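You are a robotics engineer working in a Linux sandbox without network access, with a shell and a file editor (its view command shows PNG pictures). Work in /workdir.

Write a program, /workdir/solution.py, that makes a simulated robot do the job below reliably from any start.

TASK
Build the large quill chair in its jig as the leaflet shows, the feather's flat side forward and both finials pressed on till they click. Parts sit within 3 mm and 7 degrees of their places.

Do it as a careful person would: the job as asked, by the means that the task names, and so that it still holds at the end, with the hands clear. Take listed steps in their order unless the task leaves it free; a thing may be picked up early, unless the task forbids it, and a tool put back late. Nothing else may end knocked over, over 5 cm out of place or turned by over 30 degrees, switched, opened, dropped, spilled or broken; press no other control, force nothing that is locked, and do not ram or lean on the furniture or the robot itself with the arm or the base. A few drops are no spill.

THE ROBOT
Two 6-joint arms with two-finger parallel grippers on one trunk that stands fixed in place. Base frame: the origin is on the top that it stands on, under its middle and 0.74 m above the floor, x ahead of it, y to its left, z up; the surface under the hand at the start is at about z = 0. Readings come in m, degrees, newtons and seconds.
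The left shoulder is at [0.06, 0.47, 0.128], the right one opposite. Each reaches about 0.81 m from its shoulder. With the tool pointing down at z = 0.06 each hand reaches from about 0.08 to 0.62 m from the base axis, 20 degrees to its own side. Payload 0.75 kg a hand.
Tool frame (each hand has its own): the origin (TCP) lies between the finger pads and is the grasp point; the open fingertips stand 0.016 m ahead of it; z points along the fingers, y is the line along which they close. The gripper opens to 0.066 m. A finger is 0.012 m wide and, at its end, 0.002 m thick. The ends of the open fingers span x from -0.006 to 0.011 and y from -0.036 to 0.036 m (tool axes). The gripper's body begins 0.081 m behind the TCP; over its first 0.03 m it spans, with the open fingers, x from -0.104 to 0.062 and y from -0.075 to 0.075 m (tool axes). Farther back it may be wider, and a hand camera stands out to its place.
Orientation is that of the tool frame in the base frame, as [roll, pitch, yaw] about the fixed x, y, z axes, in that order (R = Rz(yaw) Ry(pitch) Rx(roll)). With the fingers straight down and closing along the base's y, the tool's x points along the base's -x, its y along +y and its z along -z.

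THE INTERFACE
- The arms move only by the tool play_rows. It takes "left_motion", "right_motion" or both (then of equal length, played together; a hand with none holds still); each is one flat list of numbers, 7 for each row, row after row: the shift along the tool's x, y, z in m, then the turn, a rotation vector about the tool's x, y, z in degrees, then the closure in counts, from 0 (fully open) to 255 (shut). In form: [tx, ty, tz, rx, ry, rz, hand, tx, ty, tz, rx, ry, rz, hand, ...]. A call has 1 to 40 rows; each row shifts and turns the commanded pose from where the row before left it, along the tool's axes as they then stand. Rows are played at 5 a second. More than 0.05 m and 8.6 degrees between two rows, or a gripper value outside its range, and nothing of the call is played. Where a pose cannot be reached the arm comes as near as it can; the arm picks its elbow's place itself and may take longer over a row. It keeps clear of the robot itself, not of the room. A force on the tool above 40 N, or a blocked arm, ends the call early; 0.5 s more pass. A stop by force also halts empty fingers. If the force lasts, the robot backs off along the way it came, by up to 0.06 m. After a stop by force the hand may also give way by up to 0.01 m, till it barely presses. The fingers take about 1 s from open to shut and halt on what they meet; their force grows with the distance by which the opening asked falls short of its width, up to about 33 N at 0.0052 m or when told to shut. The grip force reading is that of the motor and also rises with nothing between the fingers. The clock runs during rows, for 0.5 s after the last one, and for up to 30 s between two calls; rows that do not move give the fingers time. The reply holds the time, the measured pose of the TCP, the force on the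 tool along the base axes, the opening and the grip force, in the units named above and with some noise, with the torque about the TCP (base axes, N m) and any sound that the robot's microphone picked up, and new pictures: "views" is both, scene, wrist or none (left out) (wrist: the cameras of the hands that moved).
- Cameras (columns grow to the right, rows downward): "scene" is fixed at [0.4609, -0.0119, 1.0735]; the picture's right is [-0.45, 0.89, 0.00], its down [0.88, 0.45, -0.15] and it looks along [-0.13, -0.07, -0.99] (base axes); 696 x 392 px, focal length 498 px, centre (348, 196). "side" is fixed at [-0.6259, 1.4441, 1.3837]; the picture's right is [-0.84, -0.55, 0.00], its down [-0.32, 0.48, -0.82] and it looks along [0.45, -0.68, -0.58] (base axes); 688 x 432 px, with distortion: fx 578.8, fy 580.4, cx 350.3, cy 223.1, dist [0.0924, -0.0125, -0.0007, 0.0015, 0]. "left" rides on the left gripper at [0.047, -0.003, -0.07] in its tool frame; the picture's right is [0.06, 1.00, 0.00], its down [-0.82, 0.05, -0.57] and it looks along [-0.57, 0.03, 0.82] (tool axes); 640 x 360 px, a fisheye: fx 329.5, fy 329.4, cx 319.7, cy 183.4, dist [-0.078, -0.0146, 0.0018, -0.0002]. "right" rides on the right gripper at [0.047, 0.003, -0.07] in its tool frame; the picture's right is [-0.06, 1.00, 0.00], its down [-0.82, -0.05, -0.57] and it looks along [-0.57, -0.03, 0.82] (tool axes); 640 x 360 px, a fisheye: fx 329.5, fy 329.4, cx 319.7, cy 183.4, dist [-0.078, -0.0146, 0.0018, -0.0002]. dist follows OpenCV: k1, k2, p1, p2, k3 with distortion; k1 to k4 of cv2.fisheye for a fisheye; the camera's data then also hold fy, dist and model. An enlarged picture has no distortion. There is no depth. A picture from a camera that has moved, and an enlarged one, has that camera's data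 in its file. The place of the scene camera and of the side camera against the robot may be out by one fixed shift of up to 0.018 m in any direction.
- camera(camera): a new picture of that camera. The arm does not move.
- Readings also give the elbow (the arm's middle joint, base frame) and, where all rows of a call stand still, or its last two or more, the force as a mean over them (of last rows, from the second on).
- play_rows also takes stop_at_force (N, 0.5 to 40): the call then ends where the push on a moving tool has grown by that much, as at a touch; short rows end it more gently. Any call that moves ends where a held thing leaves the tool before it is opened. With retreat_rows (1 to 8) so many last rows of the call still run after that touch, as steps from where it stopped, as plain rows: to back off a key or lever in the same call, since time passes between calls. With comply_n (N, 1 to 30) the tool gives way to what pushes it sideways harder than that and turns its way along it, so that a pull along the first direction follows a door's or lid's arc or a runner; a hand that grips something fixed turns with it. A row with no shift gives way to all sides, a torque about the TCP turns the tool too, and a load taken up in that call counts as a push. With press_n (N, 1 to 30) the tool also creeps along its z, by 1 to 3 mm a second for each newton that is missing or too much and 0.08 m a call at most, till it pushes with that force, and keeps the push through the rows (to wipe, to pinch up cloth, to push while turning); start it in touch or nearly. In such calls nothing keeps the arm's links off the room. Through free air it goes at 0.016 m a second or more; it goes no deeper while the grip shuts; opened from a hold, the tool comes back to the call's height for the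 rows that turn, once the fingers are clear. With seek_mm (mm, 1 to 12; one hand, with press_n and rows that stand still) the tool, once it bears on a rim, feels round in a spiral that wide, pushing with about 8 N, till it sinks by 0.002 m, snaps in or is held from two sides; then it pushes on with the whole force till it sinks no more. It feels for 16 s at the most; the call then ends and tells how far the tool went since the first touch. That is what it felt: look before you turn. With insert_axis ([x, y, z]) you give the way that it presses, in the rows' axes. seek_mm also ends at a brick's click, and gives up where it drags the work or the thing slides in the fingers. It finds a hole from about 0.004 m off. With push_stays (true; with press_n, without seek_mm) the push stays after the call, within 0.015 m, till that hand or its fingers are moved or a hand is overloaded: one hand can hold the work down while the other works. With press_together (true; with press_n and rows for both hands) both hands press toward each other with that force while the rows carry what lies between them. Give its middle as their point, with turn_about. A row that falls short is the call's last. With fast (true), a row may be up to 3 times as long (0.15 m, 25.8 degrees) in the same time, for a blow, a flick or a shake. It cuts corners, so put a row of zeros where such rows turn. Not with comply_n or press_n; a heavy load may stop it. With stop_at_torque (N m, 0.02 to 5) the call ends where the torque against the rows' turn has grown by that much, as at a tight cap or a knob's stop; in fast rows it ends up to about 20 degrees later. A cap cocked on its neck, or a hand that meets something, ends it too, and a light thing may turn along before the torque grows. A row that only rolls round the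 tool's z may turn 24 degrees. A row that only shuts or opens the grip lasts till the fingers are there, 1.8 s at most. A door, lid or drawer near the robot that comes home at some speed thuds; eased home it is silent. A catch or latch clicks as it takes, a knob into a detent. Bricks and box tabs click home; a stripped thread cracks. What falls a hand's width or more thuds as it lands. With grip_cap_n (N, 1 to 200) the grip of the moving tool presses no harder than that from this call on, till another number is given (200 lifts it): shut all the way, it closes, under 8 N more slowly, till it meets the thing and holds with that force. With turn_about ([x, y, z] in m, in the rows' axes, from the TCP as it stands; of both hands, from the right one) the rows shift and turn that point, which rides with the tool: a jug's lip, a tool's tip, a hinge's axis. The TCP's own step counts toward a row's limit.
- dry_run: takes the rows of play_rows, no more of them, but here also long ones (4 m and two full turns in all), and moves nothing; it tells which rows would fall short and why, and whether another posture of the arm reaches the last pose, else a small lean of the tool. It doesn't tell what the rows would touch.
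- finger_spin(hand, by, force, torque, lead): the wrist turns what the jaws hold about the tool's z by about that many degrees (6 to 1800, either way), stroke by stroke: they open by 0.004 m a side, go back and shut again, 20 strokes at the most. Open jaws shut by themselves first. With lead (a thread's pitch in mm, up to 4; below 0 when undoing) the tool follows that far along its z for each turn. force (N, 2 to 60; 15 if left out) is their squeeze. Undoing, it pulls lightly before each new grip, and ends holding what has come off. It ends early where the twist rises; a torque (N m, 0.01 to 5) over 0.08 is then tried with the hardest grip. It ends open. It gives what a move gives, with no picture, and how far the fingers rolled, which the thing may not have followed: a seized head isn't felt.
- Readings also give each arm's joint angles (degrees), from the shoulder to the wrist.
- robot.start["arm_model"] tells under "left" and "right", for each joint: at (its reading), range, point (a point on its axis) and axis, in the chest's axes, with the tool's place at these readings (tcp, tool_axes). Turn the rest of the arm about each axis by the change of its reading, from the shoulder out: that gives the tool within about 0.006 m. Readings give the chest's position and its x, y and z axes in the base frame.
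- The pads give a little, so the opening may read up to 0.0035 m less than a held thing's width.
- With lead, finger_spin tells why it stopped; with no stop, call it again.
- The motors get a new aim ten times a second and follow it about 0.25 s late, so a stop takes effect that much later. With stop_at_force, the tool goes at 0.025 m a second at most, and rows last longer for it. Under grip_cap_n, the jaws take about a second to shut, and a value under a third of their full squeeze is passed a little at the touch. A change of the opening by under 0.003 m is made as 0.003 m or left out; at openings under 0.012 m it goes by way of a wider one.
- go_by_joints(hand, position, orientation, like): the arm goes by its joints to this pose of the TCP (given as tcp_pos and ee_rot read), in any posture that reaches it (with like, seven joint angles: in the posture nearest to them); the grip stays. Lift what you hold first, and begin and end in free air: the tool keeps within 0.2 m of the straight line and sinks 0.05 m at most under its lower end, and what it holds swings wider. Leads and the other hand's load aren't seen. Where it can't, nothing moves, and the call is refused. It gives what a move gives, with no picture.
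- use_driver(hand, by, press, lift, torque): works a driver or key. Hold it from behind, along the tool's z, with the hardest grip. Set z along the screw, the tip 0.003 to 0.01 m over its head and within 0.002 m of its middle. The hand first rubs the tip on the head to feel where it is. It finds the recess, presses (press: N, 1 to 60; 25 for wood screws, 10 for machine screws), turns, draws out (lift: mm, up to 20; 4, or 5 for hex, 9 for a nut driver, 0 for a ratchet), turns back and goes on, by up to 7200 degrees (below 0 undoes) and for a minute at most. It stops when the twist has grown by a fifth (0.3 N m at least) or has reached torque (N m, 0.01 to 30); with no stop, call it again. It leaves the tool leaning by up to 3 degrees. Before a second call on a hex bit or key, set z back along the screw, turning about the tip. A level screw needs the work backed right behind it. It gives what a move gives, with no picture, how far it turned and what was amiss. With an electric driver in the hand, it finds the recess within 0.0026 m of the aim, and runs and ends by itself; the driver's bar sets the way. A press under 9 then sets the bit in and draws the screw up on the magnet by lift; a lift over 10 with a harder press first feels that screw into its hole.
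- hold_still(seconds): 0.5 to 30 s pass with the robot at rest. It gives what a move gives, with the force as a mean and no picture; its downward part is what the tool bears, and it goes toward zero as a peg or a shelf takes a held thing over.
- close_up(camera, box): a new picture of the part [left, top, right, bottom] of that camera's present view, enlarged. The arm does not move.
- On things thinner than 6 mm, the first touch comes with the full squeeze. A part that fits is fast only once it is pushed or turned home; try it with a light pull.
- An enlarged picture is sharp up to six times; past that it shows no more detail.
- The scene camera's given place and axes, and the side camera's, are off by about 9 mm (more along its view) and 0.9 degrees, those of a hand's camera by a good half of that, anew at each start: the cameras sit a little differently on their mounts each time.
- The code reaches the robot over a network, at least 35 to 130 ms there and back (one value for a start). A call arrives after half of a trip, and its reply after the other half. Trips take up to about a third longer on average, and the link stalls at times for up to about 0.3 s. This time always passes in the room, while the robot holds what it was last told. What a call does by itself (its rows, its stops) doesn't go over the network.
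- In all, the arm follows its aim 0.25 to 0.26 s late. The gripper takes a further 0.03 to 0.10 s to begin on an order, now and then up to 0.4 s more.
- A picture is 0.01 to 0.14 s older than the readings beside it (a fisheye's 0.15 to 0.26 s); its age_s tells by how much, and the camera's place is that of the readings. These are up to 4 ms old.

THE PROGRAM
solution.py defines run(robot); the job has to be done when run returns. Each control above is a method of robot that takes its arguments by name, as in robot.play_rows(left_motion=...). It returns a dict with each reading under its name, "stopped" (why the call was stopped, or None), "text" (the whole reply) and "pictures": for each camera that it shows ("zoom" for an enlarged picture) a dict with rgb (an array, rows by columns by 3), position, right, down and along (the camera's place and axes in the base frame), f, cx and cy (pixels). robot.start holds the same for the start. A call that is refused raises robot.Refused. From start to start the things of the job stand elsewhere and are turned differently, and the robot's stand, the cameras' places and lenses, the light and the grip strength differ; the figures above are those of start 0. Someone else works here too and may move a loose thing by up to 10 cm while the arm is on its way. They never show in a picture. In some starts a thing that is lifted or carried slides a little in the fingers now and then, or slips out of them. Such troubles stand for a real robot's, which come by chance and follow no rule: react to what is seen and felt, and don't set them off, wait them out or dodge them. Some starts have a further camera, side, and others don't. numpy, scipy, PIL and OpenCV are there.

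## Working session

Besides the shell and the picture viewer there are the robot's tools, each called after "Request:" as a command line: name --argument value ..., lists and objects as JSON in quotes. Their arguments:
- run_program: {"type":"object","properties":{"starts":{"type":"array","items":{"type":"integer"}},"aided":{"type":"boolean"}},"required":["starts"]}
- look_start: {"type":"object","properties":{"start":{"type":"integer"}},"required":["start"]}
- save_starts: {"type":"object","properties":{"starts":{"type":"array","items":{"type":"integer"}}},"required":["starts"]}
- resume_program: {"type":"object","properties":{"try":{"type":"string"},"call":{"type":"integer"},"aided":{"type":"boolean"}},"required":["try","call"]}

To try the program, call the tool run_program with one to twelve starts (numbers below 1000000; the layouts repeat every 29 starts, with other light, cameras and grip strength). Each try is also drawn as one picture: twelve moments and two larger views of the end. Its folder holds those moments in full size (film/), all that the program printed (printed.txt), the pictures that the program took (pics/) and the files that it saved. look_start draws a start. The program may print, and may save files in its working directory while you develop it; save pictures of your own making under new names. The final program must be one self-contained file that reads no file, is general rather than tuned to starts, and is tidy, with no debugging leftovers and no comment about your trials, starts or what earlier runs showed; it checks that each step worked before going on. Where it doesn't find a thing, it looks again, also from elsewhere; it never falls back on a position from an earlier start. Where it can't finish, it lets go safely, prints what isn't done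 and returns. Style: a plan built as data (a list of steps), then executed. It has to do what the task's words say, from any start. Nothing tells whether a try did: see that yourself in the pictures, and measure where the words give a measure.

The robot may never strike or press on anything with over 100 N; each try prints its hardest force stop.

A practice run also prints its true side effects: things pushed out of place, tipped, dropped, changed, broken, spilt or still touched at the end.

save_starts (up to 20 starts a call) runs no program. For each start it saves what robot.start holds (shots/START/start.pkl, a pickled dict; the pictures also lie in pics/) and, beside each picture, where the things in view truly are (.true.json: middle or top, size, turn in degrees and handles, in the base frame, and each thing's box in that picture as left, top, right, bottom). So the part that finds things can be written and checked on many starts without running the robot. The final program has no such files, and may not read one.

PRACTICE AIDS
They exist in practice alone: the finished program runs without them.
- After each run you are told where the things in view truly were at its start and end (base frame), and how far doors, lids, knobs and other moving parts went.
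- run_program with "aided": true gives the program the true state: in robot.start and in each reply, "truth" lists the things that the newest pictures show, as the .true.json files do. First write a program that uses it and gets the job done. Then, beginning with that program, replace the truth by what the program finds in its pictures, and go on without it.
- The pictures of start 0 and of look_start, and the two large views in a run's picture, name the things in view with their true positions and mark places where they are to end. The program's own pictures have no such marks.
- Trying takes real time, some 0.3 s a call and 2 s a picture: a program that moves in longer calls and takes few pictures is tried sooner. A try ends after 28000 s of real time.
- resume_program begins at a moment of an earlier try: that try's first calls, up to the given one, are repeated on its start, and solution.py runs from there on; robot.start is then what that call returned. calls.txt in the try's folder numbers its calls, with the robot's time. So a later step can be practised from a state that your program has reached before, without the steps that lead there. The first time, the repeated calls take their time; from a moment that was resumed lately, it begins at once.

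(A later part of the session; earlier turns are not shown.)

```bash
cd /workdir/dev && cat p5_bench.py
```

```text
# ---------------------------------------------------------------- the bench: what is where

# Where each hand's camera looks at first: x, y on its own side, distance, turn and lean.
SURVEY = [(0, 130, 300, 20, 0), (-40, 320, 280, 0, -20), (130, 320, 280, -15, -20), (90, 60, 280, 20, -15),
          (-20, 130, 190, -30, 25), (0, 180, 200, 60, 5)]


def find_mat(pictures):
    """The mat's pose in the robot's base frame, roughly, from the green area in the pictures."""
    cell = 5.0
    ground = grid(np.arange(0, 800, cell), np.arange(-750, 750, cell), [MAT])
    votes = np.zeros(len(ground), np.float32)
    for picture in pictures:
        view = View(picture)
        uv = view.project(apply(inv(view.given), ground))
        r, g, b = sample(view.smooth, uv[:, None])[:, 0].T + 4
        bright = view.inside(uv) & (r + g + b > np.median(view.grey))
        votes += bright * ((g > 1.06 * r) * (g < 1.75 * r) * 1.0 - 0.6 * (r > 1.15 * g) * (g > 1.2 * b))
    best = (-np.inf,)
    for yaw in np.arange(-20, 21, 1.0) * DEG:
        x, y, _ = np.abs(grid(*[np.arange(-90, 91) * cell] * 2, [0]) @ rot(Z, yaw)).T
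        sheet = ((x < 160) & (y < 400)).reshape(181, 181).astype(np.float32)
        score = cv2.filter2D(votes.reshape(160, 300), -1, sheet, borderType=cv2.BORDER_CONSTANT).ravel()
        score[np.abs(ground[:, 1]) > 300] = -np.inf
        best = max(best, (score.max(), yaw, score.argmax()))
    return flat(*ground[best[2], :2], 0, best[1])


def pointing(point, heading=0.0, lean=0.0):
    """A tool pose whose fingers lean from straight down toward a heading, the camera below them."""
    return pose(point, rot(Z, heading) @ rot(Y, -lean) @ np.diag([-1.0, 1, -1]))


@functools.lru_cache(None)
def hand_balls(width):
    """Balls (centres and radii, in the tool's frame) that cover the hand with a margin."""
    balls = []
    for back in (0, 3, 6, 10, 14, 19, 24, 30, 36, 43, 50, 57, 64):
        a, b, c, d = np.array(finger_section(back))
        ring = np.vstack([np.linspace(a, c, 3 + back // 12), np.linspace(b, d, 3 + back // 12)])
        balls += [np.c_[side, np.full(len(ring), 0.8 + 0.06 * back)] for side in both_fingers(ring, width)]
    for xs, ys, zs, radius in (((-28, -14, 0, 14, 28), np.linspace(-68, 68, 11), (-88, -104), 13),
                               ((-97, -80, -63, -46), (-21, -7, 7, 21), (-88, -104), 13),
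                               ((-85, -55), (0,), (-125,), 30), ((48,), (-8, 8), (-72, -90), 19),
                               ((0,), (0,), (-140, -170, -200), 45)):
        points = grid(xs, ys, zs)
        balls.append(np.c_[points, np.full(len(points), radius)])
    for side in both_fingers(grid((-18, 1, 20), (14, 28), (-55, -70)), width):
        balls.append(np.c_[side, np.full(len(side), 11)])
    return np.vstack(balls)


class Bench:
    """The arms, the believed poses of all things, and looking and travelling among them."""

    SLACK = spread((0.1, 0.1, 0.03), 0.2)

    def __init__(self, robot):
        self.robot = robot
        self.arms = [Arm(robot, "left"), Arm(robot, "right")]
        self.mat = Body("mat", board_shape(), np.eye(4))
        self.room = Body("room", room_shape(), np.eye(4))
        self.jig = Part("jig", flat(-35, 0, MAT), spread((1.5, 1.5, 0.05), (0.05, 0.05, 1)))
        racked = ([("leg", 95, y, MAT) for y in (300, 252, 204, 156)]
                  + [("post", 105, -156, 13), ("post", 105, -268, 13), ("feather", 105, -212, 13)])
        self.parts = [Part(kind, flat(*at), spread(0.3, 0.5)) for kind, *at in racked]
        self.album = []
        self.parts += [Part(kind) for kind in ("stretcher", "seat", "pad", "rail", "crest", "finial", "finial")]

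    def standing(self):
        """The parts whose places are known and which no hand holds."""
        return [p for p in [self.jig] + self.parts if p.pose is not None and not p.rides]

    # ------------------------------------------------------------ moving among things

    def clearance(self, arm, tool, width, load=None, ignore=()):
        """The least distance from the hand, and from a load's points in its frame, to anything else."""
        balls = hand_balls(2 * round(width / 2))
        if load is not None:
            balls = np.vstack([balls, np.c_[load, np.ones(len(load))]])
        points, radii = apply(tool, balls[:, :3]), balls[:, 3]
        least = self.room.shape.gap(points[::2] if points[:, 2].min() > 60 else points)
        least = (least - (radii[::2] if points[:, 2].min() > 60 else radii)).min()
        low = points[:, 2] - radii < 60
        if low.any():
            least = min(least, (self.mat.shape.gap(points[low]) - radii[low]).min())
        for part in self.standing():
            near = np.linalg.norm(points - part.centre(), axis=1) - radii < part.radius + min(least, 30)
            if near.any() and part not in ignore:
                least = min(least, (part.shape.gap(apply(inv(part.pose), points[near])) - radii[near]).min())
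        return least

    def travel(self, arm, goal):
        """Go to the goal's joint angles by a way that keeps clear of everything."""
        load = apply(arm.eye @ arm.held.pose, arm.held.hull) if arm.held else None

        def room_at(q):
            tool = arm.tool(q)
            return tool[:3, 3], self.clearance(arm, tool, arm.width, load)

        def clear(a, b):
            count = 2 + int(np.abs(b - a) @ (550, 550, 450, 200, 220, 80) / 14)
            for q in np.linspace(a, b, count)[np.argsort(np.abs(np.linspace(-1, 1, count)))]:
                at, room = room_at(q)
                if room < min([16] + [r - 1.5 + 0.12 * norm(at - p) for p, r in ends]):
                    return False
            return True

        def raised(q):
            tool = arm.tool(q)
            ways = [arm.reach(pose((0, 0, up)) @ tool) for up in (50, 110, 190)]
            ways += [arm.reach(tool @ pose((0, 0, -70)))]
            ways += [q - np.array([0, up, 0, 0, -up, 0]) * DEG for up in (12, 25, 40)]
            return [q] + [w for w in ways if w is not None and arm.allows(w) and clear(q, w)]

        ends = [room_at(arm.q), room_at(goal)]
        if clear(arm.q, goal):
            return arm.follow([goal])
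        pairs = list(itertools.product(raised(arm.q), raised(goal)))
        pairs.sort(key=lambda p: norm(p[0] - arm.q) + norm(p[1] - p[0]) + norm(goal - p[1]))
        for middle in (None, np.array([(arm.q[0] + goal[0]) / 2, -0.45, 1.7, 0, 1.3, (arm.q[5] + goal[5]) / 2])):
            for a, b in pairs:
                way = [a, b] if middle is None else [a, middle, b]
                if all(clear(u, v) for u, v in zip(way, way[1:])):
                    return arm.follow(way + [goal])
        raise Trouble(f"no clear way for the {arm.hand} arm")

    def rest_pose(self, arm):
        return arm.solve(pointing(arm.shoulder * (1, 0.95, 0) + (210, 0, 270), -0.1 * arm.side))

    def make_way(self, arm):
        """Send the other arm back to its own side."""
        for other in self.arms:
            if other is not arm and np.abs(other.q - self.rest_pose(other)).max() > 0.1:
                self.travel(other, self.rest_pose(other))

    def gaze(self, arm, point, distance, turn=0.0, lean=0.0):
        """Bring the camera to look at a point from a distance, near the given turn and lean; False if it can't."""
        out = apply(arm.stand, arm.shoulder)
        heading = np.arctan2(point[1] - out[1], point[0] - out[0]) + turn * DEG
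        changes = sorted(grid((0, 25, -25, 50, -50, 90, -90), (0, 10, -10, 20, 30, 45), (0, 40, 90)),
                         key=lambda c: np.abs(c) @ (0.5, 1, 0.7))
        for more_turn, more_lean, back in changes:
            tool = pointing((0, 0, 0), heading + more_turn * DEG, (lean + more_lean) * DEG)
            camera = tool @ arm.eye
            tool[:3, 3] = point - camera[:3, 3] - (distance + back) * camera[:3, :3] @ unit((0, -0.22, 1))
            q = arm.reach(tool)
            if q is not None and strain(q) < 3 and self.clearance(arm, tool, 66) > 12:
                self.make_way(arm)
                self.travel(arm, q)
                return True
        return False

    # ------------------------------------------------------------ looking

    def shoot(self, arm, spots=()):
        """A wide picture and enlarged ones of spots (point, radius)."""
        pictures = [arm.picture()]
        for point, radius in spots:
            c = apply(inv(arm.camera()), point)
            if c[2] > 20:
                pictures.append(arm.picture(c, int(np.clip(700 * radius / norm(c), 100, 260))))
        views = [View(picture) for picture in pictures]
        for view in views:
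            block_fingers(view, arm.eye, arm.width)
        return views

    def look(self, arm, spots=(), doubted=(), touching=False):
        """Take pictures and learn from them where the hand is."""
        for _ in range(2):
            views = self.shoot(arm, spots)
            if self.register(arm, views, doubted, touching):
                break
        return views

    def in_sight(self, view, arm):
        things = []
        for part in self.standing():
            c = apply(inv(view.pose), part.centre())
            if c[2] > -part.radius and np.abs(c[:2]).max() < 0.8 * c[2] + 1.3 * part.radius:
                things.append(part)
        return [self.mat] + things + ([arm.held] if arm.held else [])

    def register(self, arm, views, doubted=(), touching=False):
        """Fit the camera and all things in sight but the doubted ones; learn the arm's errors from it."""
        view = views[0]
        q = arm.solve(view.given @ inv(arm.mount))
        view.pose, j = arm.predict(q, True)
        view.cov = 2 * (j @ arm.error_cov @ j.T + arm.MISFIT) + touching * spread(2, 0.5)
        bodies = self.in_sight(view, arm)
        used = [b for b in bodies if b not in doubted and not b.rides]
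        lost = len(arm.sights) < 5
        if lost:
            view.pose = self.lock_on(view, bodies, used, 0.1 if arm.sights else 0.3)
        guess, info = view.pose, np.linalg.inv(view.cov)
        before = [(part, part.pose, part.cov) for part in used[1:]]
        for part in used[1:]:
            part.cov = part.cov + self.SLACK
        fit(views, bodies, used, used[1:], (14, 9, 6, 4, 3, 2) if touching else (9, 6, 4, 3, 2))
        for part, place, cov in before:
            if part.seen < 15 or part.share() < 0.45:
                part.pose, part.cov = place, cov
        seen, matched = (sum(getattr(b, k) for b in used) for k in ("seen", "matched"))
        if matched > (0.62 if lost else 0.4) * seen + 20:
            if not touching:
                arm.learn(q, view.pose, np.linalg.inv(view.cov) - info, info @ to_twist(inv(guess) @ view.pose))
                arm.last_sight = (q, to_twist(inv(arm.predict(q)) @ view.pose))
            return True
        for view in views:
            view.pose = arm.camera(q)
        return False

    def lock_on(self, view, bodies, used, angle):
        """The camera's pose while the arm's errors are still little known."""
        cov, best = view.cov, (0, view.pose)
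        for shift in ((0, 0, 0), (0, 0, 0), (25, 0, 0), (-25, 0, 0), (0, 25, 0), (0, -25, 0)):
            view.pose = best[1] @ pose(shift)
            for place in [view.pose] + swivel(view, bodies, used, angle):
                view.pose, view.cov = place, spread(25, 4)
                fit([view], bodies, used, [], (14, 11, 8, 5, 3))
                share = sum(b.matched for b in used) / (sum(b.seen for b in used) + 50)
                best = max(best, (share, view.pose), key=lambda b: b[0])
            if best[0] > 0.72:
                break
            angle = 0.12
        view.cov = cov
        return best[1]

    def measure(self, arm, views, part, starts, cov, wide=False):
        """Fit a part from each of several starting poses, the camera fixed; keep the best fit."""
        view, results = views[0], []
        place, certainty = view.pose, view.cov
        bodies = [b for b in self.in_sight(view, arm) if b is not part] + [part]
        for k, start in enumerate(starts):
            part.pose, part.cov, view.cov = start, cov, spread(0.01, 0.002)
            fit(views, bodies, [part], [part], (9, 6, 4, 3, 2) if k or wide else (6, 4, 3, 2))
            results.append((part.matched - 0.35 * part.seen + 3 * (k == 0), part.pose, part.cov, part.seen, part.matched))
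            view.pose = place
        view.cov = certainty
        _, part.pose, part.cov, part.seen, part.matched = max(results, key=lambda r: r[0])
        return part.share()

    def likely(self, arm, view, part, moves, apart):
        """The part's pose, and those few of the moved poses that suit the picture best."""
        bodies = [b for b in self.in_sight(view, arm) if b is not part] + [part]
        p, t, _, _ = view.edges(part, bodies, 5)
        if len(p) < 8:
            return [part.pose]
        places = moves @ part.pose
        thin = slice(None, None, len(p) // 150 + 1)
        scores = rate(view, p[thin], t[thin], places if part.rides else inv(view.pose) @ places, 2)
        where = (places @ np.c_[part.hull[[0, len(part.hull) // 2, -1]], np.ones(3)].T).reshape(len(places), -1)
        return [part.pose] + [places[k] for k in peaks(scores, where, apart, 3)]

    # ------------------------------------------------------------ finding loose parts

    def likeness(self, arm, view, part):
        """How much each pixel has the part's colour; the mat serves as the measure for the light."""
        r, g, b = cv2.split(np.log(cv2.blur(view.smooth, (3, 3)) + 4))
        tones = cv2.merge([r - g, g - b, (r + g + b) / 3])
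        c = apply(inv(view.pose), grid(np.arange(-150, 151, 6.0), np.arange(-390, 391, 6.0), [MAT]))
        u, v = view.project(c[view.inside(view.project(c)) & (c[:, 2] > 20)]).astype(int).T
        mat = tones[v, u][view.blocked[v, u] == 0]
        if len(mat) > 500 or len(mat) > 50 and arm.white is None:
            arm.white = np.median(mat[mat[:, 0] <= np.percentile(mat[:, 0], 50)], 0)
        tone, leeway = part.colour
        like = np.exp(-0.5 * (((tones - arm.white - tone) / leeway) ** 2).sum(2)).astype(np.float32)
        taken = view.blocked.copy()
        solids = [grid(*box.T) for box in self.mat.shape.boxes[1:3]]
        solids += [apply(p.pose, p.hull) for p in self.in_sight(view, arm)[1:] if p is not part and not p.rides]
        for points in solids:
            taken |= view.silhouette(apply(inv(view.pose), points))
        return np.where(taken, np.minimum(like, 0.2), like).astype(np.float32)

    def ground(self, part):
        """Points on which a loose part may lie."""
        ground = grid(np.arange(-300, 270, 3.0), np.arange(-560, 560, 3.0), [0])
        ground[(np.abs(ground[:, :2]) < (160, 400)).all(1), 2] = MAT
        ground = ground[self.room.shape.gap(ground + (0, 0, 14)) > -4]
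        if part.name in ("stretcher", "seat", "rail", "crest"):
            battens = Shape()
            battens.boxes = self.mat.shape.boxes[3:]
            ground[battens.gap(ground) < 36, 2] = 16
        for other in self.standing():
            if other is not part:
                near = np.flatnonzero(np.linalg.norm(ground - other.centre(), axis=1) < other.radius + 30)
                taken = other.shape.gap(apply(inv(other.pose), ground[near] + (0, 0, 7))) < 6
                ground = np.delete(ground, near[taken], 0)
        return ground

    def spot(self, arm, views, part, ground):
        """Search the pictures of one look for a loose part; returns how well the best place fits, and that place."""
        view = views[0]
        like, to_cam, found = self.likeness(arm, view, part), inv(view.pose), []
        padded = np.pad(like, 1, constant_values=0.2)

        def colour(points):
            u, v = np.moveaxis(np.clip(view.project(apply(to_cam, points)) + 1.5, 0, view.size + 1).astype(int), -1, 0)
            return padded[v, u].mean(-1)

        c = apply(to_cam, ground)
        ground = ground[view.inside(view.project(c), 5) & (c[:, 2] < 480) & (c[:, 2] > 30)]
        period = 2 * np.pi / (part.turns if part.turns < 24 else 1)
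        for rest in part.rests():
            for yaw in np.linspace(0, period, int(period * max(part.radius, 14) / 5), endpoint=False):
                lying = flat(0, 0, 0, yaw) @ rest
                cores, spots = apply(lying, part.cores), ground
                for count, least in ((4, 0.2), (24, 0.35)):
                    spots = spots[colour(spots[:, None] + cores[:count]) > least]
                if not len(spots):
                    continue
                places = np.tile(lying, (len(spots), 1, 1))
                places[:, :3, 3] += spots
                for count, keep in ((24, 100), (140, 5)):
                    eye = inv(to_cam @ places[0])[:3, 3]
                    p, t, _, start, ok = part.shape.outline(eye)
                    thin = np.flatnonzero(ok)[::len(p) // (2 * count) + 1]
                    thin = thin[~part.shape.hides(start[thin], eye)]
                    scores = rate(view, p[thin], t[thin], to_cam @ places, 3)
                    scores += 0.15 * colour(part.cores @ places[:, :3, :3].transpose(0, 2, 1) + places[:, None, :3, 3])
                    order = np.argsort(-scores)[:keep]
                    places, scores = places[order], scores[order]
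                found += zip(scores, places)
        if not found:
            return 0, None

        def judge(place):
            share = self.measure(arm, views, part, [place], self.lying_doubt(part), wide=True)
            points = apply(to_cam @ part.pose, part.hull)
            inner, size = view.silhouette(points), max(1, int(1.5 * view.f / max(points[:, 2].mean(), 30)))
            ring = cv2.dilate(inner, np.ones((6 * size + 1,) * 2)) > cv2.dilate(inner, np.ones((2 * size + 1,) * 2))
            contrast = colour(apply(part.pose, part.cores)) - 0.8 * like[ring].sum() / (ring.sum() + 1)
            return share * (1 - view.covered(points)) * min(1.0, 2 * max(contrast, 0)) ** 0.5, part.pose

        scores, places = np.array([f[0] for f in found]), np.array([f[1] for f in found])
        where, known = places[:, :3, :3] @ part.middle + places[:, :3, 3], (part.pose, part.cov)
        best = max((judge(places[k]) for k in peaks(scores, where, 8, 3)), key=lambda b: b[0])
        if best[0] > 0.2:
            middle, count = pose(apply(best[1], part.middle)), {"seat": 4, "finial": 8}.get(part.name, 1)
            turned = [middle @ flat(0, 0, 0, 2 * np.pi * k / count) @ inv(middle) for k in range(count)]
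            best = max([best] + [judge(judge(turn @ best[1])[1]) for turn in turned], key=lambda b: b[0])
        part.pose, part.cov = known
        return best

    def lying_doubt(self, part):
        if part.name in ("stretcher", "seat", "rail", "crest", "pad"):
            return spread((4, 4, 4), (4, 4, 6))
        return spread((1.0, 4, 4), (12, 2, 0.1))

    def survey(self):
        """Find the mat, learn each arm's errors and look over the kit."""
        for arm in self.arms:
            arm.jump(self.rest_pose(arm))
        overviews = [self.robot.camera(camera="scene")["pictures"]["scene"]]
        for arm in self.arms:
            pictures = []
            for y, turn in ((300, 0.6), (230, -0.5)):
                arm.follow([arm.solve(pointing((270, y * arm.side, 290), turn * arm.side, -0.2))])
                pictures.append(arm.picture())
            overviews += pictures
            arm.eye, share = sight_fingers([View(p) for p in pictures], arm.mount, arm.width)
            if share < 0.4:
                raise Trouble(f"the {arm.hand} camera does not make out the fingers")
        stand = inv(find_mat(overviews))
        for arm in self.arms:
            arm.stand = stand
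        for arm in self.arms:
            self.scan(arm, 0)
            if len(arm.sights) < 4:
                raise Trouble(f"the {arm.hand} camera does not make out the mat")

    def scan(self, arm, shift):
        """Look over the arm's side of the bench and put the pictures in the album."""
        failed = []
        for x, y, distance, turn, lean in SURVEY:
            point = np.array([x - 60 * shift, (y + 70 * shift) * arm.side, MAT])
            if self.gaze(arm, point, distance, (turn + 35 * shift) * arm.side, lean):
                views = self.shoot(arm)
                (self.album if self.register(arm, views) else failed).append((arm, views[0]))
        self.album += [(arm, view) for _, view in failed if self.register(arm, [view])]


def strain(q):
    """How awkward a posture is."""
    waist, _, elbow, roll, pitch, spin = q / DEG
    return ((roll / 70) ** 2 + (spin / 130) ** 2 + (max(0, 72 - elbow) / 22) ** 2 + (max(0, elbow - 140) / 25) ** 2
            + (max(0, 32 - pitch) / 14) ** 2 + (max(0, pitch - 105) / 14) ** 2)
```

```bash
cd /workdir/dev && cat p6_job.py p7_plan.py dbg.py exp7.py ed.py vs.py draw.py devlib.py
```

```text
# ---------------------------------------------------------------- handling parts

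PAD = np.array([2.8, 0, 8])
Grasp = collections.namedtuple("Grasp", "arm hold width twin short")
Grasp.__doc__ = "An arm, its tool's pose in the part's frame, the width, the goal's twin, and how far short of home it lets go."


def lifted(place, height):
    return pose((0, 0, height)) @ place


def backed(tool, distance):
    return tool @ pose((0, 0, -distance))


class Builder(Bench):
    """Finds, takes, fits and checks the parts."""

    def __init__(self, robot):
        super().__init__(robot)
        self.done = {"jig": self.jig}

    # ------------------------------------------------------------ finding

    def leaf_through(self, part, album):
        """The places at which the pictures seem to show a part, the likeliest first."""
        ground, found = self.ground(part), []
        for arm, view in album:
            found.append(self.spot(arm, [view], part, ground))
            if found[-1][0] > 0.8:
                break
        return [place for score, place in sorted(found, key=lambda f: -f[0]) if score > 0.42]

    def inspect(self, arm, views, part):
        """Make sure of a loose part's pose from close by; False if it is not about there."""
        ground = self.ground(part)
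        ground = ground[np.linalg.norm((ground - part.centre())[:, :2], axis=1) < 22]
        score, place = self.spot(arm, views, part, ground)
        if score > 0.5:
            self.measure(arm, views, part, [place], self.lying_doubt(part))
        return score > 0.5

    def view_closely(self, part):
        """Bring a camera near a part's believed place and look at it."""
        at = part.centre()
        for arm in sorted(self.arms, key=lambda a: norm(apply(a.stand, a.shoulder) - at)):
            if not arm.held and self.gaze(arm, at, 125 + 1.2 * part.radius):
                return arm, self.look(arm, [(at, part.radius + 12)], [part])
        raise Trouble(f"no camera gets near the {part.name}")

    def find(self, part):
        """Find a loose part: at its believed place, in the last pictures, or by looking round again."""
        def places():
            if part.pose is not None:
                yield part.pose
            part.pose = None
            yield from self.leaf_through(part, self.album[-1:])[:1]
            for shift in (0, 1):
                self.album = []
                for arm in self.arms:
                    self.scan(arm, shift)
                yield from self.leaf_through(part, self.album)[:3]

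        for place in places():
            part.pose, part.cov = place, self.lying_doubt(part)
            arm, views = self.view_closely(part)
            if self.inspect(arm, views, part):
                return
            self.album.append((arm, views[0]))
            part.pose = None
        raise Trouble(f"the {part.name} is not to be found")

    # ------------------------------------------------------------ choosing a grasp

    def seating(self, step, height):
        """The part's level pose when its underside is at that height of what it goes on."""
        at = np.array([apply(self.done[name].pose, (x, y, height)) for name, x, y in step.onto])
        own, middle = np.array(step.own, float), at.mean(0)
        yaw = wrap(yaw_of(self.done[step.onto[0][0]].pose), np.pi)
        if len(own) > 1:
            yaw = np.angle(np.sum((at - middle)[:, :2] @ (1, 1j) * (own @ (1, -1j))))
        return flat(*middle, yaw)

    def choose(self, part, mouth, home):
        """The best way to take a part and bring it by way of the mouth to its home."""
        def cost(arm, tool):
            q = arm.solve(inv(arm.stand) @ tool)
            return strain(q) if arm.allows(q) else np.inf

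        def best_twins(arm, place, hold, more):
            costs = np.array([cost(arm, t @ hold) + more(t @ hold) for t in part.twins(place)])
            return [(costs[k], k) for k in np.argsort(costs)[:7] if costs[k] < 14]

        @functools.lru_cache(None)
        def taking(k, twin):
            arm, hold, width = holds[k]
            tool = part.twins(part.pose)[twin] @ hold
            opening = min(66, width + 12)
            if any(arm.reach(t) is None for t in (tool, backed(tool, 35), lifted(tool, 30))):
                return np.inf
            room = min(self.clearance(arm, backed(tool, back), opening) - back / 15 for back in (0, 10, 22, 35))
            room = min(room, self.clearance(arm, tool, width, ignore=[part]))
            return np.inf if room < 0 else 2 * np.exp(-room / 2)

        @functools.lru_cache(None)
        def fitting(k, twin):
            arm, hold, width = holds[k]
            top, bottom = (part.twins(place)[twin] @ hold for place in (mouth, home))
            depth = norm(top[:3, 3] - bottom[:3, 3])
            for short in np.arange(0, max(0.6 * depth, 3) if depth > 30 or part.name == "pad" else 1, 2 + depth // 25):
                tool = lifted(bottom, short)
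                if any(arm.reach(t) is None for t in (tool, backed(tool, 35), lifted(top, 20))):
                    continue
                room = min(self.clearance(arm, t, min(66, width + 8), ignore=[part])
                           for t in (tool, lifted(tool, (depth - short) / 2), lifted(top, 10), backed(tool, 15), backed(tool, 35)))
                if room > 0.5:
                    return 3 * np.exp(-room / 3) + short / 15, short
            return np.inf, 0

        holds, options = [], []
        for arm, (point, angle, width, leans) in itertools.product(self.arms, part.handles):
            for lean in leans:
                hold = pointing(point, angle * DEG, lean * DEG)
                picks = best_twins(arm, part.pose, hold, lambda t: 30 * t[2, 1] ** 2)
                places = best_twins(arm, mouth, hold, lambda t: 0) if picks else []
                for deep in (8, 6, 4) if part.turns < 24 or part.name == "finial" else (8,):
                    shifted = hold @ pose(-PAD - (0, 0, 8 - deep))
                    foot = apply(inv(shifted @ arm.eye), (0, 0, 0))
                    blind = max(0, np.arctan2(abs(foot[1]), foot[2]) / DEG - 24) / 3 if part.turns == 24 else 0
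                    holds.append((arm, shifted, width))
                    base = 0.25 * (8 - deep) + blind + (lean / 45) ** 2
                    options += [(base + a + 1.5 * b, len(holds) - 1, i, j) for a, i in picks for b, j in places]
        best = (np.inf,)
        for base, k, i, j in sorted(options):
            if base > best[0]:
                break
            if taking(k, i) < np.inf:
                best = min(best, (base + taking(k, i) + fitting(k, j)[0], k, i, j))
        if best[0] == np.inf:
            return None
        _, k, i, j = best
        part.pose = part.twins(part.pose)[i]
        spin = carry(flat(0, 0, 0, -2 * np.pi * i / part.turns))
        part.cov = spin @ part.cov @ spin.T
        return Grasp(*holds[k], j, fitting(k, j)[1])

    # ------------------------------------------------------------ taking

    def grip_doubt(self, hold, shift, turn):
        """The covariance of a part's pose from deviations along and about the gripping pads' axes."""
        j = carry(hold @ pose(PAD))
        return j @ spread(shift, turn) @ j.T

    def take(self, part, grasp):
        arm, hold = grasp.arm, grasp.hold
        self.make_way(arm)
        arm.grip(min(66, grasp.width + 14))
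        self.travel(arm, arm.reach(backed(part.pose @ hold, 35)))
        views = self.look(arm, [(part.centre(), part.radius)], [part])
        if self.measure(arm, views, part, [part.pose], part.cov + spread((0.5, 0.5, 0.1), 1), wide=True) < 0.45:
            raise Trouble(f"the {part.name} is not where it was")
        if part.turns == 24:
            hold = self.respin(part, hold, arm.tool())
        tool = part.pose @ hold
        arm.glide(lifted(tool, 14), lifted(tool, 8), pace=12)
        arm.lower(lifted(tool, 0.5), PAD, 0.9, 1.0)
        arm.grip(0)
        arm.play([arm.order] * 2)
        if not -5 < arm.width - grasp.width < 2.5:
            raise Trouble(f"the fingers close to {arm.width:.0f} mm on the {part.name}")
        views = self.look(arm, [(part.centre(), part.radius)], [part], touching=True)
        tool = views[0].pose @ inv(arm.eye)
        off = to_twist(inv(tool @ pose(PAD)) @ part.pose @ hold @ pose(PAD)) * (0, 1, 0, 1, 0, 1)
        squared = tool @ pose(PAD) @ from_twist(-off) @ inv(tool @ pose(PAD)) @ part.pose
        self.measure(arm, views, part, [squared], self.grip_doubt(hold, (0.4, 1, 0.4), (1, 0.6, 1)), wide=True)
        part.anchor = part.pose = inv(views[0].pose) @ part.pose
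        part.rides, arm.held = True, part
        arm.glide(lifted(arm.tool(), 30), pace=8, free=False)

    def respin(self, part, hold, tool):
        """Turn a round part's frame about its axis so that the hold is as like the tool's pose as it can be."""
        m = hold[:3, :3] @ tool[:3, :3].T @ part.pose[:3, :3]
        part.pose = part.pose @ flat(0, 0, 0, np.arctan2(m[0, 1] - m[1, 0], m[0, 0] + m[1, 1]))
        return hold

    def check_hold(self, arm, views):
        """Measure how the held part sits in the fingers."""
        part = arm.held
        pad = inv(arm.eye) @ pose(PAD)
        slides = np.arange(-10, 10.1, 1.0)
        moves = pad @ from_twists(grid(slides, [0], slides, [0], np.arange(-20, 21, 2) * DEG, [0])) @ inv(pad)
        part.pose = part.anchor
        starts = self.likely(arm, views[0], part, moves, 2)
        hold = inv(arm.eye @ part.anchor)
        share = self.measure(arm, views, part, starts, self.grip_doubt(hold, (0.5, 0.5, 0.5), (0.7, 1.5, 0.7)))
        if np.abs(apply(part.pose, part.hull) - apply(part.anchor, part.hull)).max() > 2.5:
            part.anchor = part.pose
        if arm.width < 3 or share < 0.3:
            raise Trouble(f"the {part.name} is not seen in the fingers")

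    # ------------------------------------------------------------ fitting

    def fit_in(self, step, part, grasp):
        arm = grasp.arm

        def tool_at(height, above=0.0):
            return lifted(part.twins(self.seating(step, height))[grasp.twin], above) @ inv(arm.eye @ part.pose)

        def spots():
            return [(self.seating(step, step.mouth)[:3, 3], 18 + np.abs(step.own).max())]

        def sink(depth):
            """Push the part down in short steps, each aimed anew from a picture; returns the depth reached."""
            sight, stalls, deepest = np.eye(4), 0, -np.inf
            while stalls < 3:
                miss = (sight @ arm.camera() @ part.pose - self.seating(step, step.mouth))[:3, 3]
                drop = min(depth + miss[2] + 1, 4 + abs(miss[2]), 14) if not stalls else 3
                arm.nudge(np.r_[-miss[:2], -drop], (arm.eye @ part.pose)[:3, 3], np.zeros(3))
                views = self.look(arm, spots(), touching=True)
                self.check_hold(arm, views)
                sight = views[0].pose @ inv(arm.camera())
                miss = (views[0].pose @ part.pose - self.seating(step, step.mouth))[:3, 3]
                stalls = stalls + 1 if -miss[2] < deepest + 1.5 else 0
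                deepest = max(deepest, -miss[2])
                if deepest > depth - 1.5 or deepest < 1.5 and norm(miss[:2]) > 2.6:
                    break
            return deepest

        self.travel(arm, arm.reach(tool_at(step.mouth, 20)))
        self.check_hold(arm, self.look(arm, spots()))
        for attempt in range(5):
            arm.glide(tool_at(step.mouth, 17), tool_at(step.mouth, 11), pace=8, free=not attempt)
            self.check_hold(arm, self.look(arm, spots()))
            if arm.lower(tool_at(step.mouth, 3.5), (arm.eye @ part.pose)[:3, 3], 0.6, 3):
                if sink(step.mouth - step.home - grasp.short) > 3.5:
                    break
        else:
            raise Trouble(f"the {part.name} does not go in")
        arm.grip(min(66, grasp.width + 8))
        arm.play([arm.order])
        part.pose = part.twins(self.seating(step, step.home))[grasp.twin]
        part.rides, arm.held = False, None
        arm.glide(backed(arm.tool(), 35), pace=10, free=False)

    def check_fit(self, arm, step, part):
        """Look how a released part sits; returns how far it is above its home."""
        for other in self.done.values():
            other.cov = other.cov + spread((0.3, 0.3, 0.05), (0.7, 0.7, 0.3) if other.turns == 24 else (0.2, 0.2, 0.5))
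        home = part.pose
        views = self.look(arm, [(part.centre(), part.radius)], [part])
        moves = from_twists(grid([0], [0], np.arange(-6, step.mouth - step.home + 3, 0.7), [0], [0], [0]))
        starts = self.likely(arm, views[0], part, moves, 1.5)
        share = self.measure(arm, views, part, starts, spread((0.3, 0.3, 2), 1.5))
        if share < 0.4:
            raise Trouble(f"the {part.name} is not seen in its place")
        return part.pose[2, 3] - home[2, 3]

    def build(self, step):
        part = next(p for p in self.parts if p.name == step.kind and not p.built)
        if part.name not in ("leg", "post", "feather"):
            self.find(part)
        grasp = self.choose(part, self.seating(step, step.mouth), self.seating(step, step.home))
        if grasp is None:
            raise Trouble(f"no way to take the {part.name}")
        self.take(part, grasp)
        self.fit_in(step, part, grasp)
        self.check_fit(grasp.arm, step, part)
        part.built, self.done[step.name] = True, part

    def take_stock(self):
        self.survey()
        for part in self.parts:
            if part.pose is None:
                found = self.leaf_through(part, self.album)
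                if found:
                    part.pose, part.cov = found[0], self.lying_doubt(part)


# ---------------------------------------------------------------- the plan

# A step: the kind of part, the points of the finished things that it goes on, its own matching points,
# and the heights in those things' frames at which its underside first meets them and at which it is home.
Step = collections.namedtuple("Step", "name kind onto own mouth home")
LEGS = ["rear right leg", "front right leg", "rear left leg", "front left leg"]
POSTS = ["left post", "right post"]
ON_LEGS, ON_POSTS = ([(name, 0, 0) for name in names] for names in (LEGS, POSTS))
PLAN = [
    *[Step(name, "leg", [("jig", *hole)], [(0, 0)], 26, 8) for name, hole in zip(LEGS, LEG_HOLES)],
    Step("stretcher", "stretcher", ON_LEGS, LEG_HOLES, 87, 35),
    Step("seat", "seat", ON_LEGS, LEG_HOLES, 87, 78),
    Step("pad", "pad", [("seat", 0, 0)], [(0, 0)], 10, 4),
    *[Step(name, "post", [("seat", *hole)], [(0, 0)], 10, 1) for name, hole in zip(POSTS, POST_HOLES)],
    Step("back rail", "rail", ON_POSTS, [(0, 36), (0, -36)], 133, 28),
    Step("feather", "feather", [("back rail", 0, 0)], [(0, 0)], 9, 0),
    Step("crest", "crest", ON_POSTS, [(0, 36), (0, -36)], 133, 113),
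    *[Step(name.replace("post", "finial"), "finial", [(name, 0, 0)], [(0, 0)], 133, 125) for name in POSTS],
]


def run(robot):
    builder = Builder(robot)
    builder.take_stock()
    for step in PLAN:
        builder.build(step)


# ======== development hook (not part of the final program)
import pickle, time, traceback, sys, os
np.set_printoptions(precision=1, suppress=True, linewidth=220)
LOG = open('log.txt', 'a', buffering=1)
class Proxy:
    def __init__(s, r, n=0): s.r, s.n, s.start, s.Refused, s.t = r, n, r.start, r.Refused, 0
    def __getattr__(s, k):
        def f(**a):
            s.n += 1; o = getattr(s.r, k)(**a); s.t = o.get('t', s.t)
            snd = [l for l in o['text'].split('\n') if 'sound' in l.lower() or 'click' in l.lower() or 'thud' in l.lower()]
            if snd or o.get('stopped'): log('   !!', o.get('stopped'), snd)
            return o
        return f
P = None; NPIC = [0]
def log(*a): print(*[f'{x:.2f}' if isinstance(x, float) else x for x in a], file=LOG)
def tw(a, b): return to_twist(inv(a) @ b) * [1, 1, 1, 57.3, 57.3, 57.3]
def dump(b, arm, views, tag):
    NPIC[0] += 1; ims = [cv2.resize(draw(v, b.in_sight(v, arm)), (480, 480), interpolation=cv2.INTER_AREA) for v in views]
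    cv2.putText(ims[0], f'{NPIC[0]} {tag}', (3, 15), 0, .5, (0, 255, 255), 1); cv2.imwrite(f'v{NPIC[0]:03d}.jpg', np.hstack(ims)); return f'v{NPIC[0]}'
def hook(cls, name, after):
    f = getattr(cls, name)
    def g(*a, **k):
        t = time.process_time()
        try: r = f(*a, **k)
        except Trouble as e: log('   trouble in', name, e); raise
        after(r, time.process_time() - t, *a, **k); return r
    setattr(cls, name, g)
def _reg(r, t, b, arm, views, doubted=(), touching=False):
    u = [x for x in b.in_sight(views[0], arm) if x not in doubted and not x.rides]
    d = (views[0].pose @ inv(arm.eye))[:3, 3] - b.before[:3, 3]
    if len(arm.sights) > 6 or not r: log(f'  look#{P.n}', arm.hand[0], 'ok' if r else 'FAIL', 'T' * touching, f'{sum(x.matched for x in u):.0f}/{sum(x.seen for x in u)}', 'd', d, *[f'{x.name}:{x.share():.1f}' for x in u if x.seen > 25 and x.share() < .5], '' if r else dump(b, arm, views, 'fail'))
_r = Bench.register
def reg(b, arm, *a, **k): b.before = arm.tool(); return _r(b, arm, *a, **k)
Bench.register = reg; hook(Bench, 'register', _reg)
def _meas(r, t, b, arm, views, part, starts, cov, wide=False):
    who = sys._getframe(2).f_code.co_name
    if who == 'judge': return
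    W = views[0].pose @ part.pose if part.rides else part.pose
    log('   meas', who, part.name, f'{r:.2f}/{part.seen}', 'd', tw(starts[0], part.pose), 'at', W[:3, 3], 'ax', W[:2, 2] * 57.3, f'yaw {yaw_of(W) / DEG:.1f}', dump(b, arm, views, who))
hook(Bench, 'measure', _meas)
_n = Arm.nudge
def nudge(arm, shift, point, turn):
    a = apply(arm.tool(), point); r = _n(arm, shift, point, turn); d = apply(arm.tool(), point) - a
    log('    nudge', shift, 'left', shift - d, 'row', r, 'Fz', arm.reply[arm.hand + '_wrist_force'][2]); return r
Arm.nudge = nudge
hook(Arm, 'lower', lambda r, t, *a, **k: log('    lower', r))
hook(Arm, 'grip', lambda r, t, arm, o, **k: log('    grip', o, 'width', arm.width))
def _choose(g, t, b, part, mouth, home):
    if g is None: return log(' choose none')
    a, c = part.pose @ g.hold, part.twins(home)[g.twin] @ g.hold
    hd = lambda T: f'head {np.arctan2(T[1, 1], T[0, 1]) / DEG - 90:.0f} lean {np.arcsin(-T[2, 0]) / DEG:.0f} q {(g.arm.solve(inv(g.arm.stand) @ T) / DEG).round()}'
    log(' choose', g.arm.hand, apply(g.hold, PAD), hd(a), '->', hd(c), 'short', g.short, f'{t:.0f}s')
hook(Builder, 'choose', _choose)
def save(b, name):
    album, b.album, b.robot = b.album, [], None
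    for a in b.arms: a.robot = None
    _K(open(f'state_{name}.pkl', 'wb')).dump((b, P.n, NPIC[0]))
    b.album, b.robot = album, P
    for a in b.arms: a.robot = P
class _K(pickle.Pickler):
    def persistent_id(s, o): return o.__name__ if isinstance(o, type) and o.__name__ in ('Builder', 'Arm', 'Part', 'Body', 'Shape', 'View', 'Step', 'Grasp') else None
class _U(pickle.Unpickler):
    def persistent_load(s, n): return globals()[n]
_build = Builder.build
def build(b, step):
    k = PLAN.index(step); save(b, k); log(f'== {k} {step.name} call {P.n} t {P.t:.0f} cpu {time.process_time():.0f}')
    if k > LAST: raise SystemExit
    return _build(b, step)
Builder.build = build
_run = run
def run(robot):
    global P
    P = Proxy(robot)
    try:
        if RESUME:
            b, P.n, NPIC[0] = _U(open(RESUME, 'rb')).load(); b.robot = P
            for a in b.arms: a.robot = P
            for step in PLAN[int(RESUME.split('_')[-1][:-4]):]: b.build(step)
        else: _run(P)
    except SystemExit: pass
    except Exception: log(traceback.format_exc()); print(traceback.format_exc()[-300:])
    log('end call', P.n, 't', P.t, 'cpu', time.process_time())
def shake(self, shift, point, turn, amp, rate=0.7):
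    tool, axes, pivots = self.chain(self.q)
    r = self.tool()[:3, :3] @ tool[:3, :3].T
    moves = np.hstack([np.cross(axes, apply(tool, point) - pivots) @ r.T, axes @ r.T])
    side, down = np.linalg.solve(moves.T, np.array([np.r_[shift[:2], 0, turn], np.r_[0, 0, shift[2], 0, 0, 0]]).T).T
    n = 4 + int(abs(shift[2]) / rate); total = side + down
    heavy = np.array([0, 1, 1, 0, 0, 0]); heading = heavy * np.clip(total / (.1 * DEG), -1, 1)
    lead = self.lead(self.q, heading); orders = []
    for k in range(n + 3):
        q = self.q + side * min(1, (k + 1) / 3) + down * min(1, (k + 1) / n)
        a = min(1, (n + 2 - k) / 4); ph = k * np.pi / 2
        orders.append(q + lead + a * np.array([amp[0] * np.sin(ph), 0, 0, amp[1] * np.sin(ph), amp[2] * np.cos(ph), 0]) * DEG)
    goal = self.q + total; self.play(orders + [orders[-1]])
    return (self.q - goal) / DEG
def fit_in(self, step, part, grasp):
    arm = grasp.arm
    def tool_at(height, above=0.0):
        return lifted(part.twins(self.seating(step, height))[grasp.twin], above) @ inv(arm.eye @ part.pose)
    def spots():
        return [(self.seating(step, step.mouth)[:3, 3], 18 + np.abs(step.own).max())]
    def miss(cam=None):
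        return ((arm.camera() if cam is None else cam) @ part.pose)[:3, 3] - self.seating(step, step.mouth)[:3, 3]
    self.travel(arm, arm.reach(tool_at(step.mouth, 20)))
    self.check_hold(arm, self.look(arm, spots()))
    for trial in range(16):
        amp = [(0,0,0),(.3,.5,.6),(.3,.7,1.0),(0,0,.8)][trial % 4]
        arm.glide(tool_at(step.mouth, 17), tool_at(step.mouth, 11), pace=8, free=False)
        self.check_hold(arm, self.look(arm, spots()))
        foot = (arm.eye @ part.pose)[:3, 3]; m0 = miss(); turn = turn_of(tool_at(step.mouth)[:3, :3] @ arm.tool()[:3, :3].T)
        e = shake(arm, -m0 + (0, 0, 5), foot, turn, amp); m1 = miss()
        e2 = shake(arm, -m1 + (0, 0, -9), foot, 0 * turn, amp); m2 = miss()
        views = self.look(arm, spots(), touching=True); self.check_hold(arm, views)
        log('TEST', amp, m0, m1, e.round(2).tolist(), m2, 'true', miss(views[0].pose), 'Fz', arm.reply['left_wrist_force'][2], self.jig.pose[:2, 3])
    raise SystemExit
Builder.fit_in = fit_in
def sub(f,*pairs):
    f='/workdir/dev/'+f; s=open(f).read()
    for a,b in pairs:
        assert s.count(a)==1,(f,a,s.count(a)); s=s.replace(a,b)
    open(f,'w').write(s)
def between(f,a,b,new):
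    f='/workdir/dev/'+f; s=open(f).read(); assert s.count(a)==1,(a,s.count(a)); i=s.index(a); j=s.index(b,i) if b else len(s)
    open(f,'w').write(s[:i]+new+s[j:])
import sys,cv2,numpy as np,glob
r=glob.glob('/workdir/runs/'+sys.argv[1]+'*')[0]; ims=[]
for n in sys.argv[2:]:
    im=cv2.imread(f'{r}/v{int(n.rstrip("wz")):03d}.jpg'); L=[im[:,i:i+480] for i in range(0,im.shape[1],480)]
    ims+=L[:1] if n[-1]=='w' else L[-1:] if n[-1]=='z' else L
n=min(len(ims),4 if len(ims)>6 else 3 if len(ims)!=4 else 2); ims+=[ims[0]*0]*(-len(ims)%n); im=np.vstack([np.hstack(ims[i:i+n]) for i in range(0,len(ims),n)])
if n==4: im=cv2.resize(im,None,fx=.75,fy=.75,interpolation=cv2.INTER_AREA)
cv2.imwrite('/workdir/pics/m.png',im)
def draw(v,bodies,scale=1,gain=None):
    im=v.rgb[...,::-1]; im=np.clip(255*(im/np.percentile(im,99))**.75,0,255).astype(np.uint8)
    im=np.ascontiguousarray(cv2.resize(im,None,fx=scale,fy=scale,interpolation=cv2.INTER_CUBIC))
    for b in bodies:
        m=v.edges(b,bodies,5)
        if not len(m[0]): continue
        n,fd,w=v.match(b,m,3); uv=v.project(apply(v.relative(b),m[0])); d=np.abs(((fd-uv)*n).sum(1))
        for p,ww,dd in zip(uv,w,d):
            cv2.circle(im,tuple(int(x) for x in ((p+.5)*scale-.5)*16),int(16*scale**.5),(0,255,0) if ww>.3 and dd<1.2*v.zoom else (255,0,255),-1,cv2.LINE_AA,4)
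    return np.ascontiguousarray(im[::-1,::-1])
import json,glob,pickle,os,sys,time
for _f in sorted(glob.glob('/workdir/dev/p[0-9]*.py')): exec(compile(open(_f).read(),_f,'exec'))
np.set_printoptions(precision=2,suppress=True,linewidth=200)
def loadpic(f):
    c=json.load(open(f[:-3]+'json')); c['rgb']=cv2.imread(f)[...,::-1].copy(); return c
exec(open('/workdir/dev/draw.py').read())
def sheet(ims,n,name='m'):
    ims=list(ims)+[ims[0]*0]*(-len(ims)%n)
    cv2.imwrite(f'/workdir/pics/{name}.png',np.vstack([np.hstack(ims[i:i+n]) for i in range(0,len(ims),n)]))
```

View /workdir/start0/pics/000_scene.png

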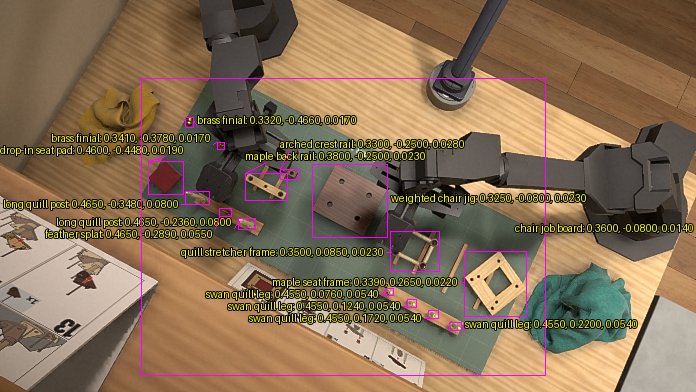

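```bash
cd /workdir && ls pics | head -50; ls runs; ls shots | head -40; cat runs/026*/log.txt | grep TEST | cut -c1-220
```

```text
a.png
b.png
leaf.png
m.png
002_start1
004_start11
005_start11
006_start11
007_start0
008_start0
008_start29
008_start3
009_start0
010_start0
011_start29
011_start32
012_start0
012_start1
012_start7
013_start1
013_start13
013_start16
013_start18
013_start2
013_start24
013_start26
013_start5
014_start0
015_start0
016_start0
017_start0
018_start0
019_start0
020_start0
021_start0
022_start0
023_start0
024_start0
025_start1
026_start1
027_start0
028_start0
0
1
10
11
12
13
14
15
16
17
18
19
2
20
21
22
23
24
25
26
27
28
29
3
30
31
32
4
5
58
6
7
8
9
TEST (0, 0, 0) [-0.8  1.7  8.6] [-1.9  0.3  5.7] [-0.08, -0.06, -0.19, -0.26, 0.54, 0.23] [ -1.4   1.2 -10.4] true [ -0.8   1.6 -10.5] Fz 3.50 [-34.9  -0.2]
TEST (0.3, 0.5, 0.6) [0.3 1.1 6.7] [ 0.5 -3.7  8.8] [-0.01, 0.4, -1.27, -0.37, 0.36, 0.14] [-0.5 -0.7 -0.3] true [ 0.2 -1.1 -0.4] Fz 2.80 [-34.9  -0.2]
TEST (0.3, 0.7, 1.0) [-0.8 -0.3 10.4] [-1.9  1.   1.6] [0.01, 0.25, -0.17, -0.56, 0.56, 0.19] [ -1.1   0.3 -11.9] true [ -0.4   0.6 -12.3] Fz 1.90 [-34.8  -0.4]
TEST (0, 0, 0.8) [-0.8 -0.5  9.7] [ 0.9 -2.8  7.4] [-0.02, 0.49, -1.25, 0.04, 0.51, -0.38] [-0.2 -2.  -0.9] true [ 0.7 -2.2 -0.7] Fz 1.30 [-34.5  -0.9]
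TEST (0, 0, 0) [-0.6  0.7  7.6] [-0.8  1.2  3.9] [-0.01, 0.03, -0.06, 0.05, 0.47, -0.42] [-0.7  0.5 -9.3] true [-0.2  0.3 -9.2] Fz 5.30 [-34.3  -1.3]
TEST (0.3, 0.5, 0.6) [-1.  -0.4  8.8] [-0.9  1.9 -1.3] [-0.03, 0.38, 0.13, 0.23, 0.27, -0.45] [ 0.7 -6.1  0.6] true [ 1.3 -6.7  0.5] Fz 5.60 [-34.1  -1.5]
TEST (0.3, 0.7, 1.0) [-2.1 -0.   3.8] [-1.4  0.8  2.2] [-0.12, 0.32, -0.36, 0.18, 0.68, -0.37] [ -0.9   0.1 -12.4] true [ -0.4   0.9 -13.2] Fz 0.20 [-34.   -1.8]
TEST (0, 0, 0.8) [-1.2 -0.5  4.5] [-0.  -2.5  8.1] [-0.12, 0.46, -1.43, 0.08, 0.89, -0.28] [-0.5 -3.1  0.4] true [ 0.4 -3.9  0.4] Fz 3.70 [-33.8  -2.3]
TEST (0, 0, 0) [-2.1 -0.2  8.7] [-1.   0.   7.8] [-0.02, -0.07, -0.48, -0.23, 0.73, 0.03] [ 0.1 -1.5 -1.3] true [-0.2 -0.2 -1.1] Fz 9.10 [-33.7  -2.5]
TEST (0.3, 0.5, 0.6) [-1.4  0.7  7.4] [-0.5  3.   3.7] [0.05, -0.11, 0.1, 0.05, 0.73, -0.18] [ 0.2 -6.3  0.7] true [ 1.1 -6.9  0.5] Fz 6.10 [-33.6  -2.6]
TEST (0.3, 0.7, 1.0) [-2.1  2.   5. ] [-1.   0.9  3.2] [-0.13, 0.3, -0.56, 0.34, 0.99, -0.5] [ -1.4   1.2 -11.5] true [ -0.3   0.1 -11.6] Fz 2.40 [-33.6  -2.8]
TEST (0, 0, 0.8) [-0.8  1.1 10.5] [-2.3 -0.4  2.9] [-0.13, 0.35, -0.51, -0.24, 0.65, -0.04] [ -1.4   1.6 -11.5] true [ -0.4   0.8 -11.7] Fz 1.10 [-33.5  -3. ]
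TEST (0, 0, 0) [-1.1 -1.7  9.8] [ 1.  -2.8 10.7] [0.08, 0.24, -1.37, -0.6, 0.73, 0.43] [-0.4 -1.2 -0.7] true [ 0.1 -0.4 -0.8] Fz 7.10 [-33.4  -3.1]
TEST (0.3, 0.5, 0.6) [-0.4  0.9  9.9] [-2.2  1.5 -1.1] [0.02, 0.42, -0.06, -0.71, 0.51, 0.52] [ 1.9 -5.1  0.7] true [ 2.6 -5.6  0.6] Fz 6.10 [-33.4  -3.2]
TEST (0.3, 0.7, 1.0) [-0.6  0.4  8.1] [-0.4  1.8  5.5] [0.01, 0.1, -0.67, 0.0, 1.36, -0.34] [ -0.9   0.4 -10.3] true [ -0.3   0.6 -10.6] Fz 2.30 [-33.3  -3.4]
TEST (0, 0, 0.8) [0.  1.4 8.5] [-1.7  2.1 -0.7] [0.02, 0.65, -0.79, -0.69, 1.48, 0.77] [ 1.9 -6.5  0.8] true [ 2.9 -7.3  0.7] Fz 4.40 [-33.4  -3.2]
```

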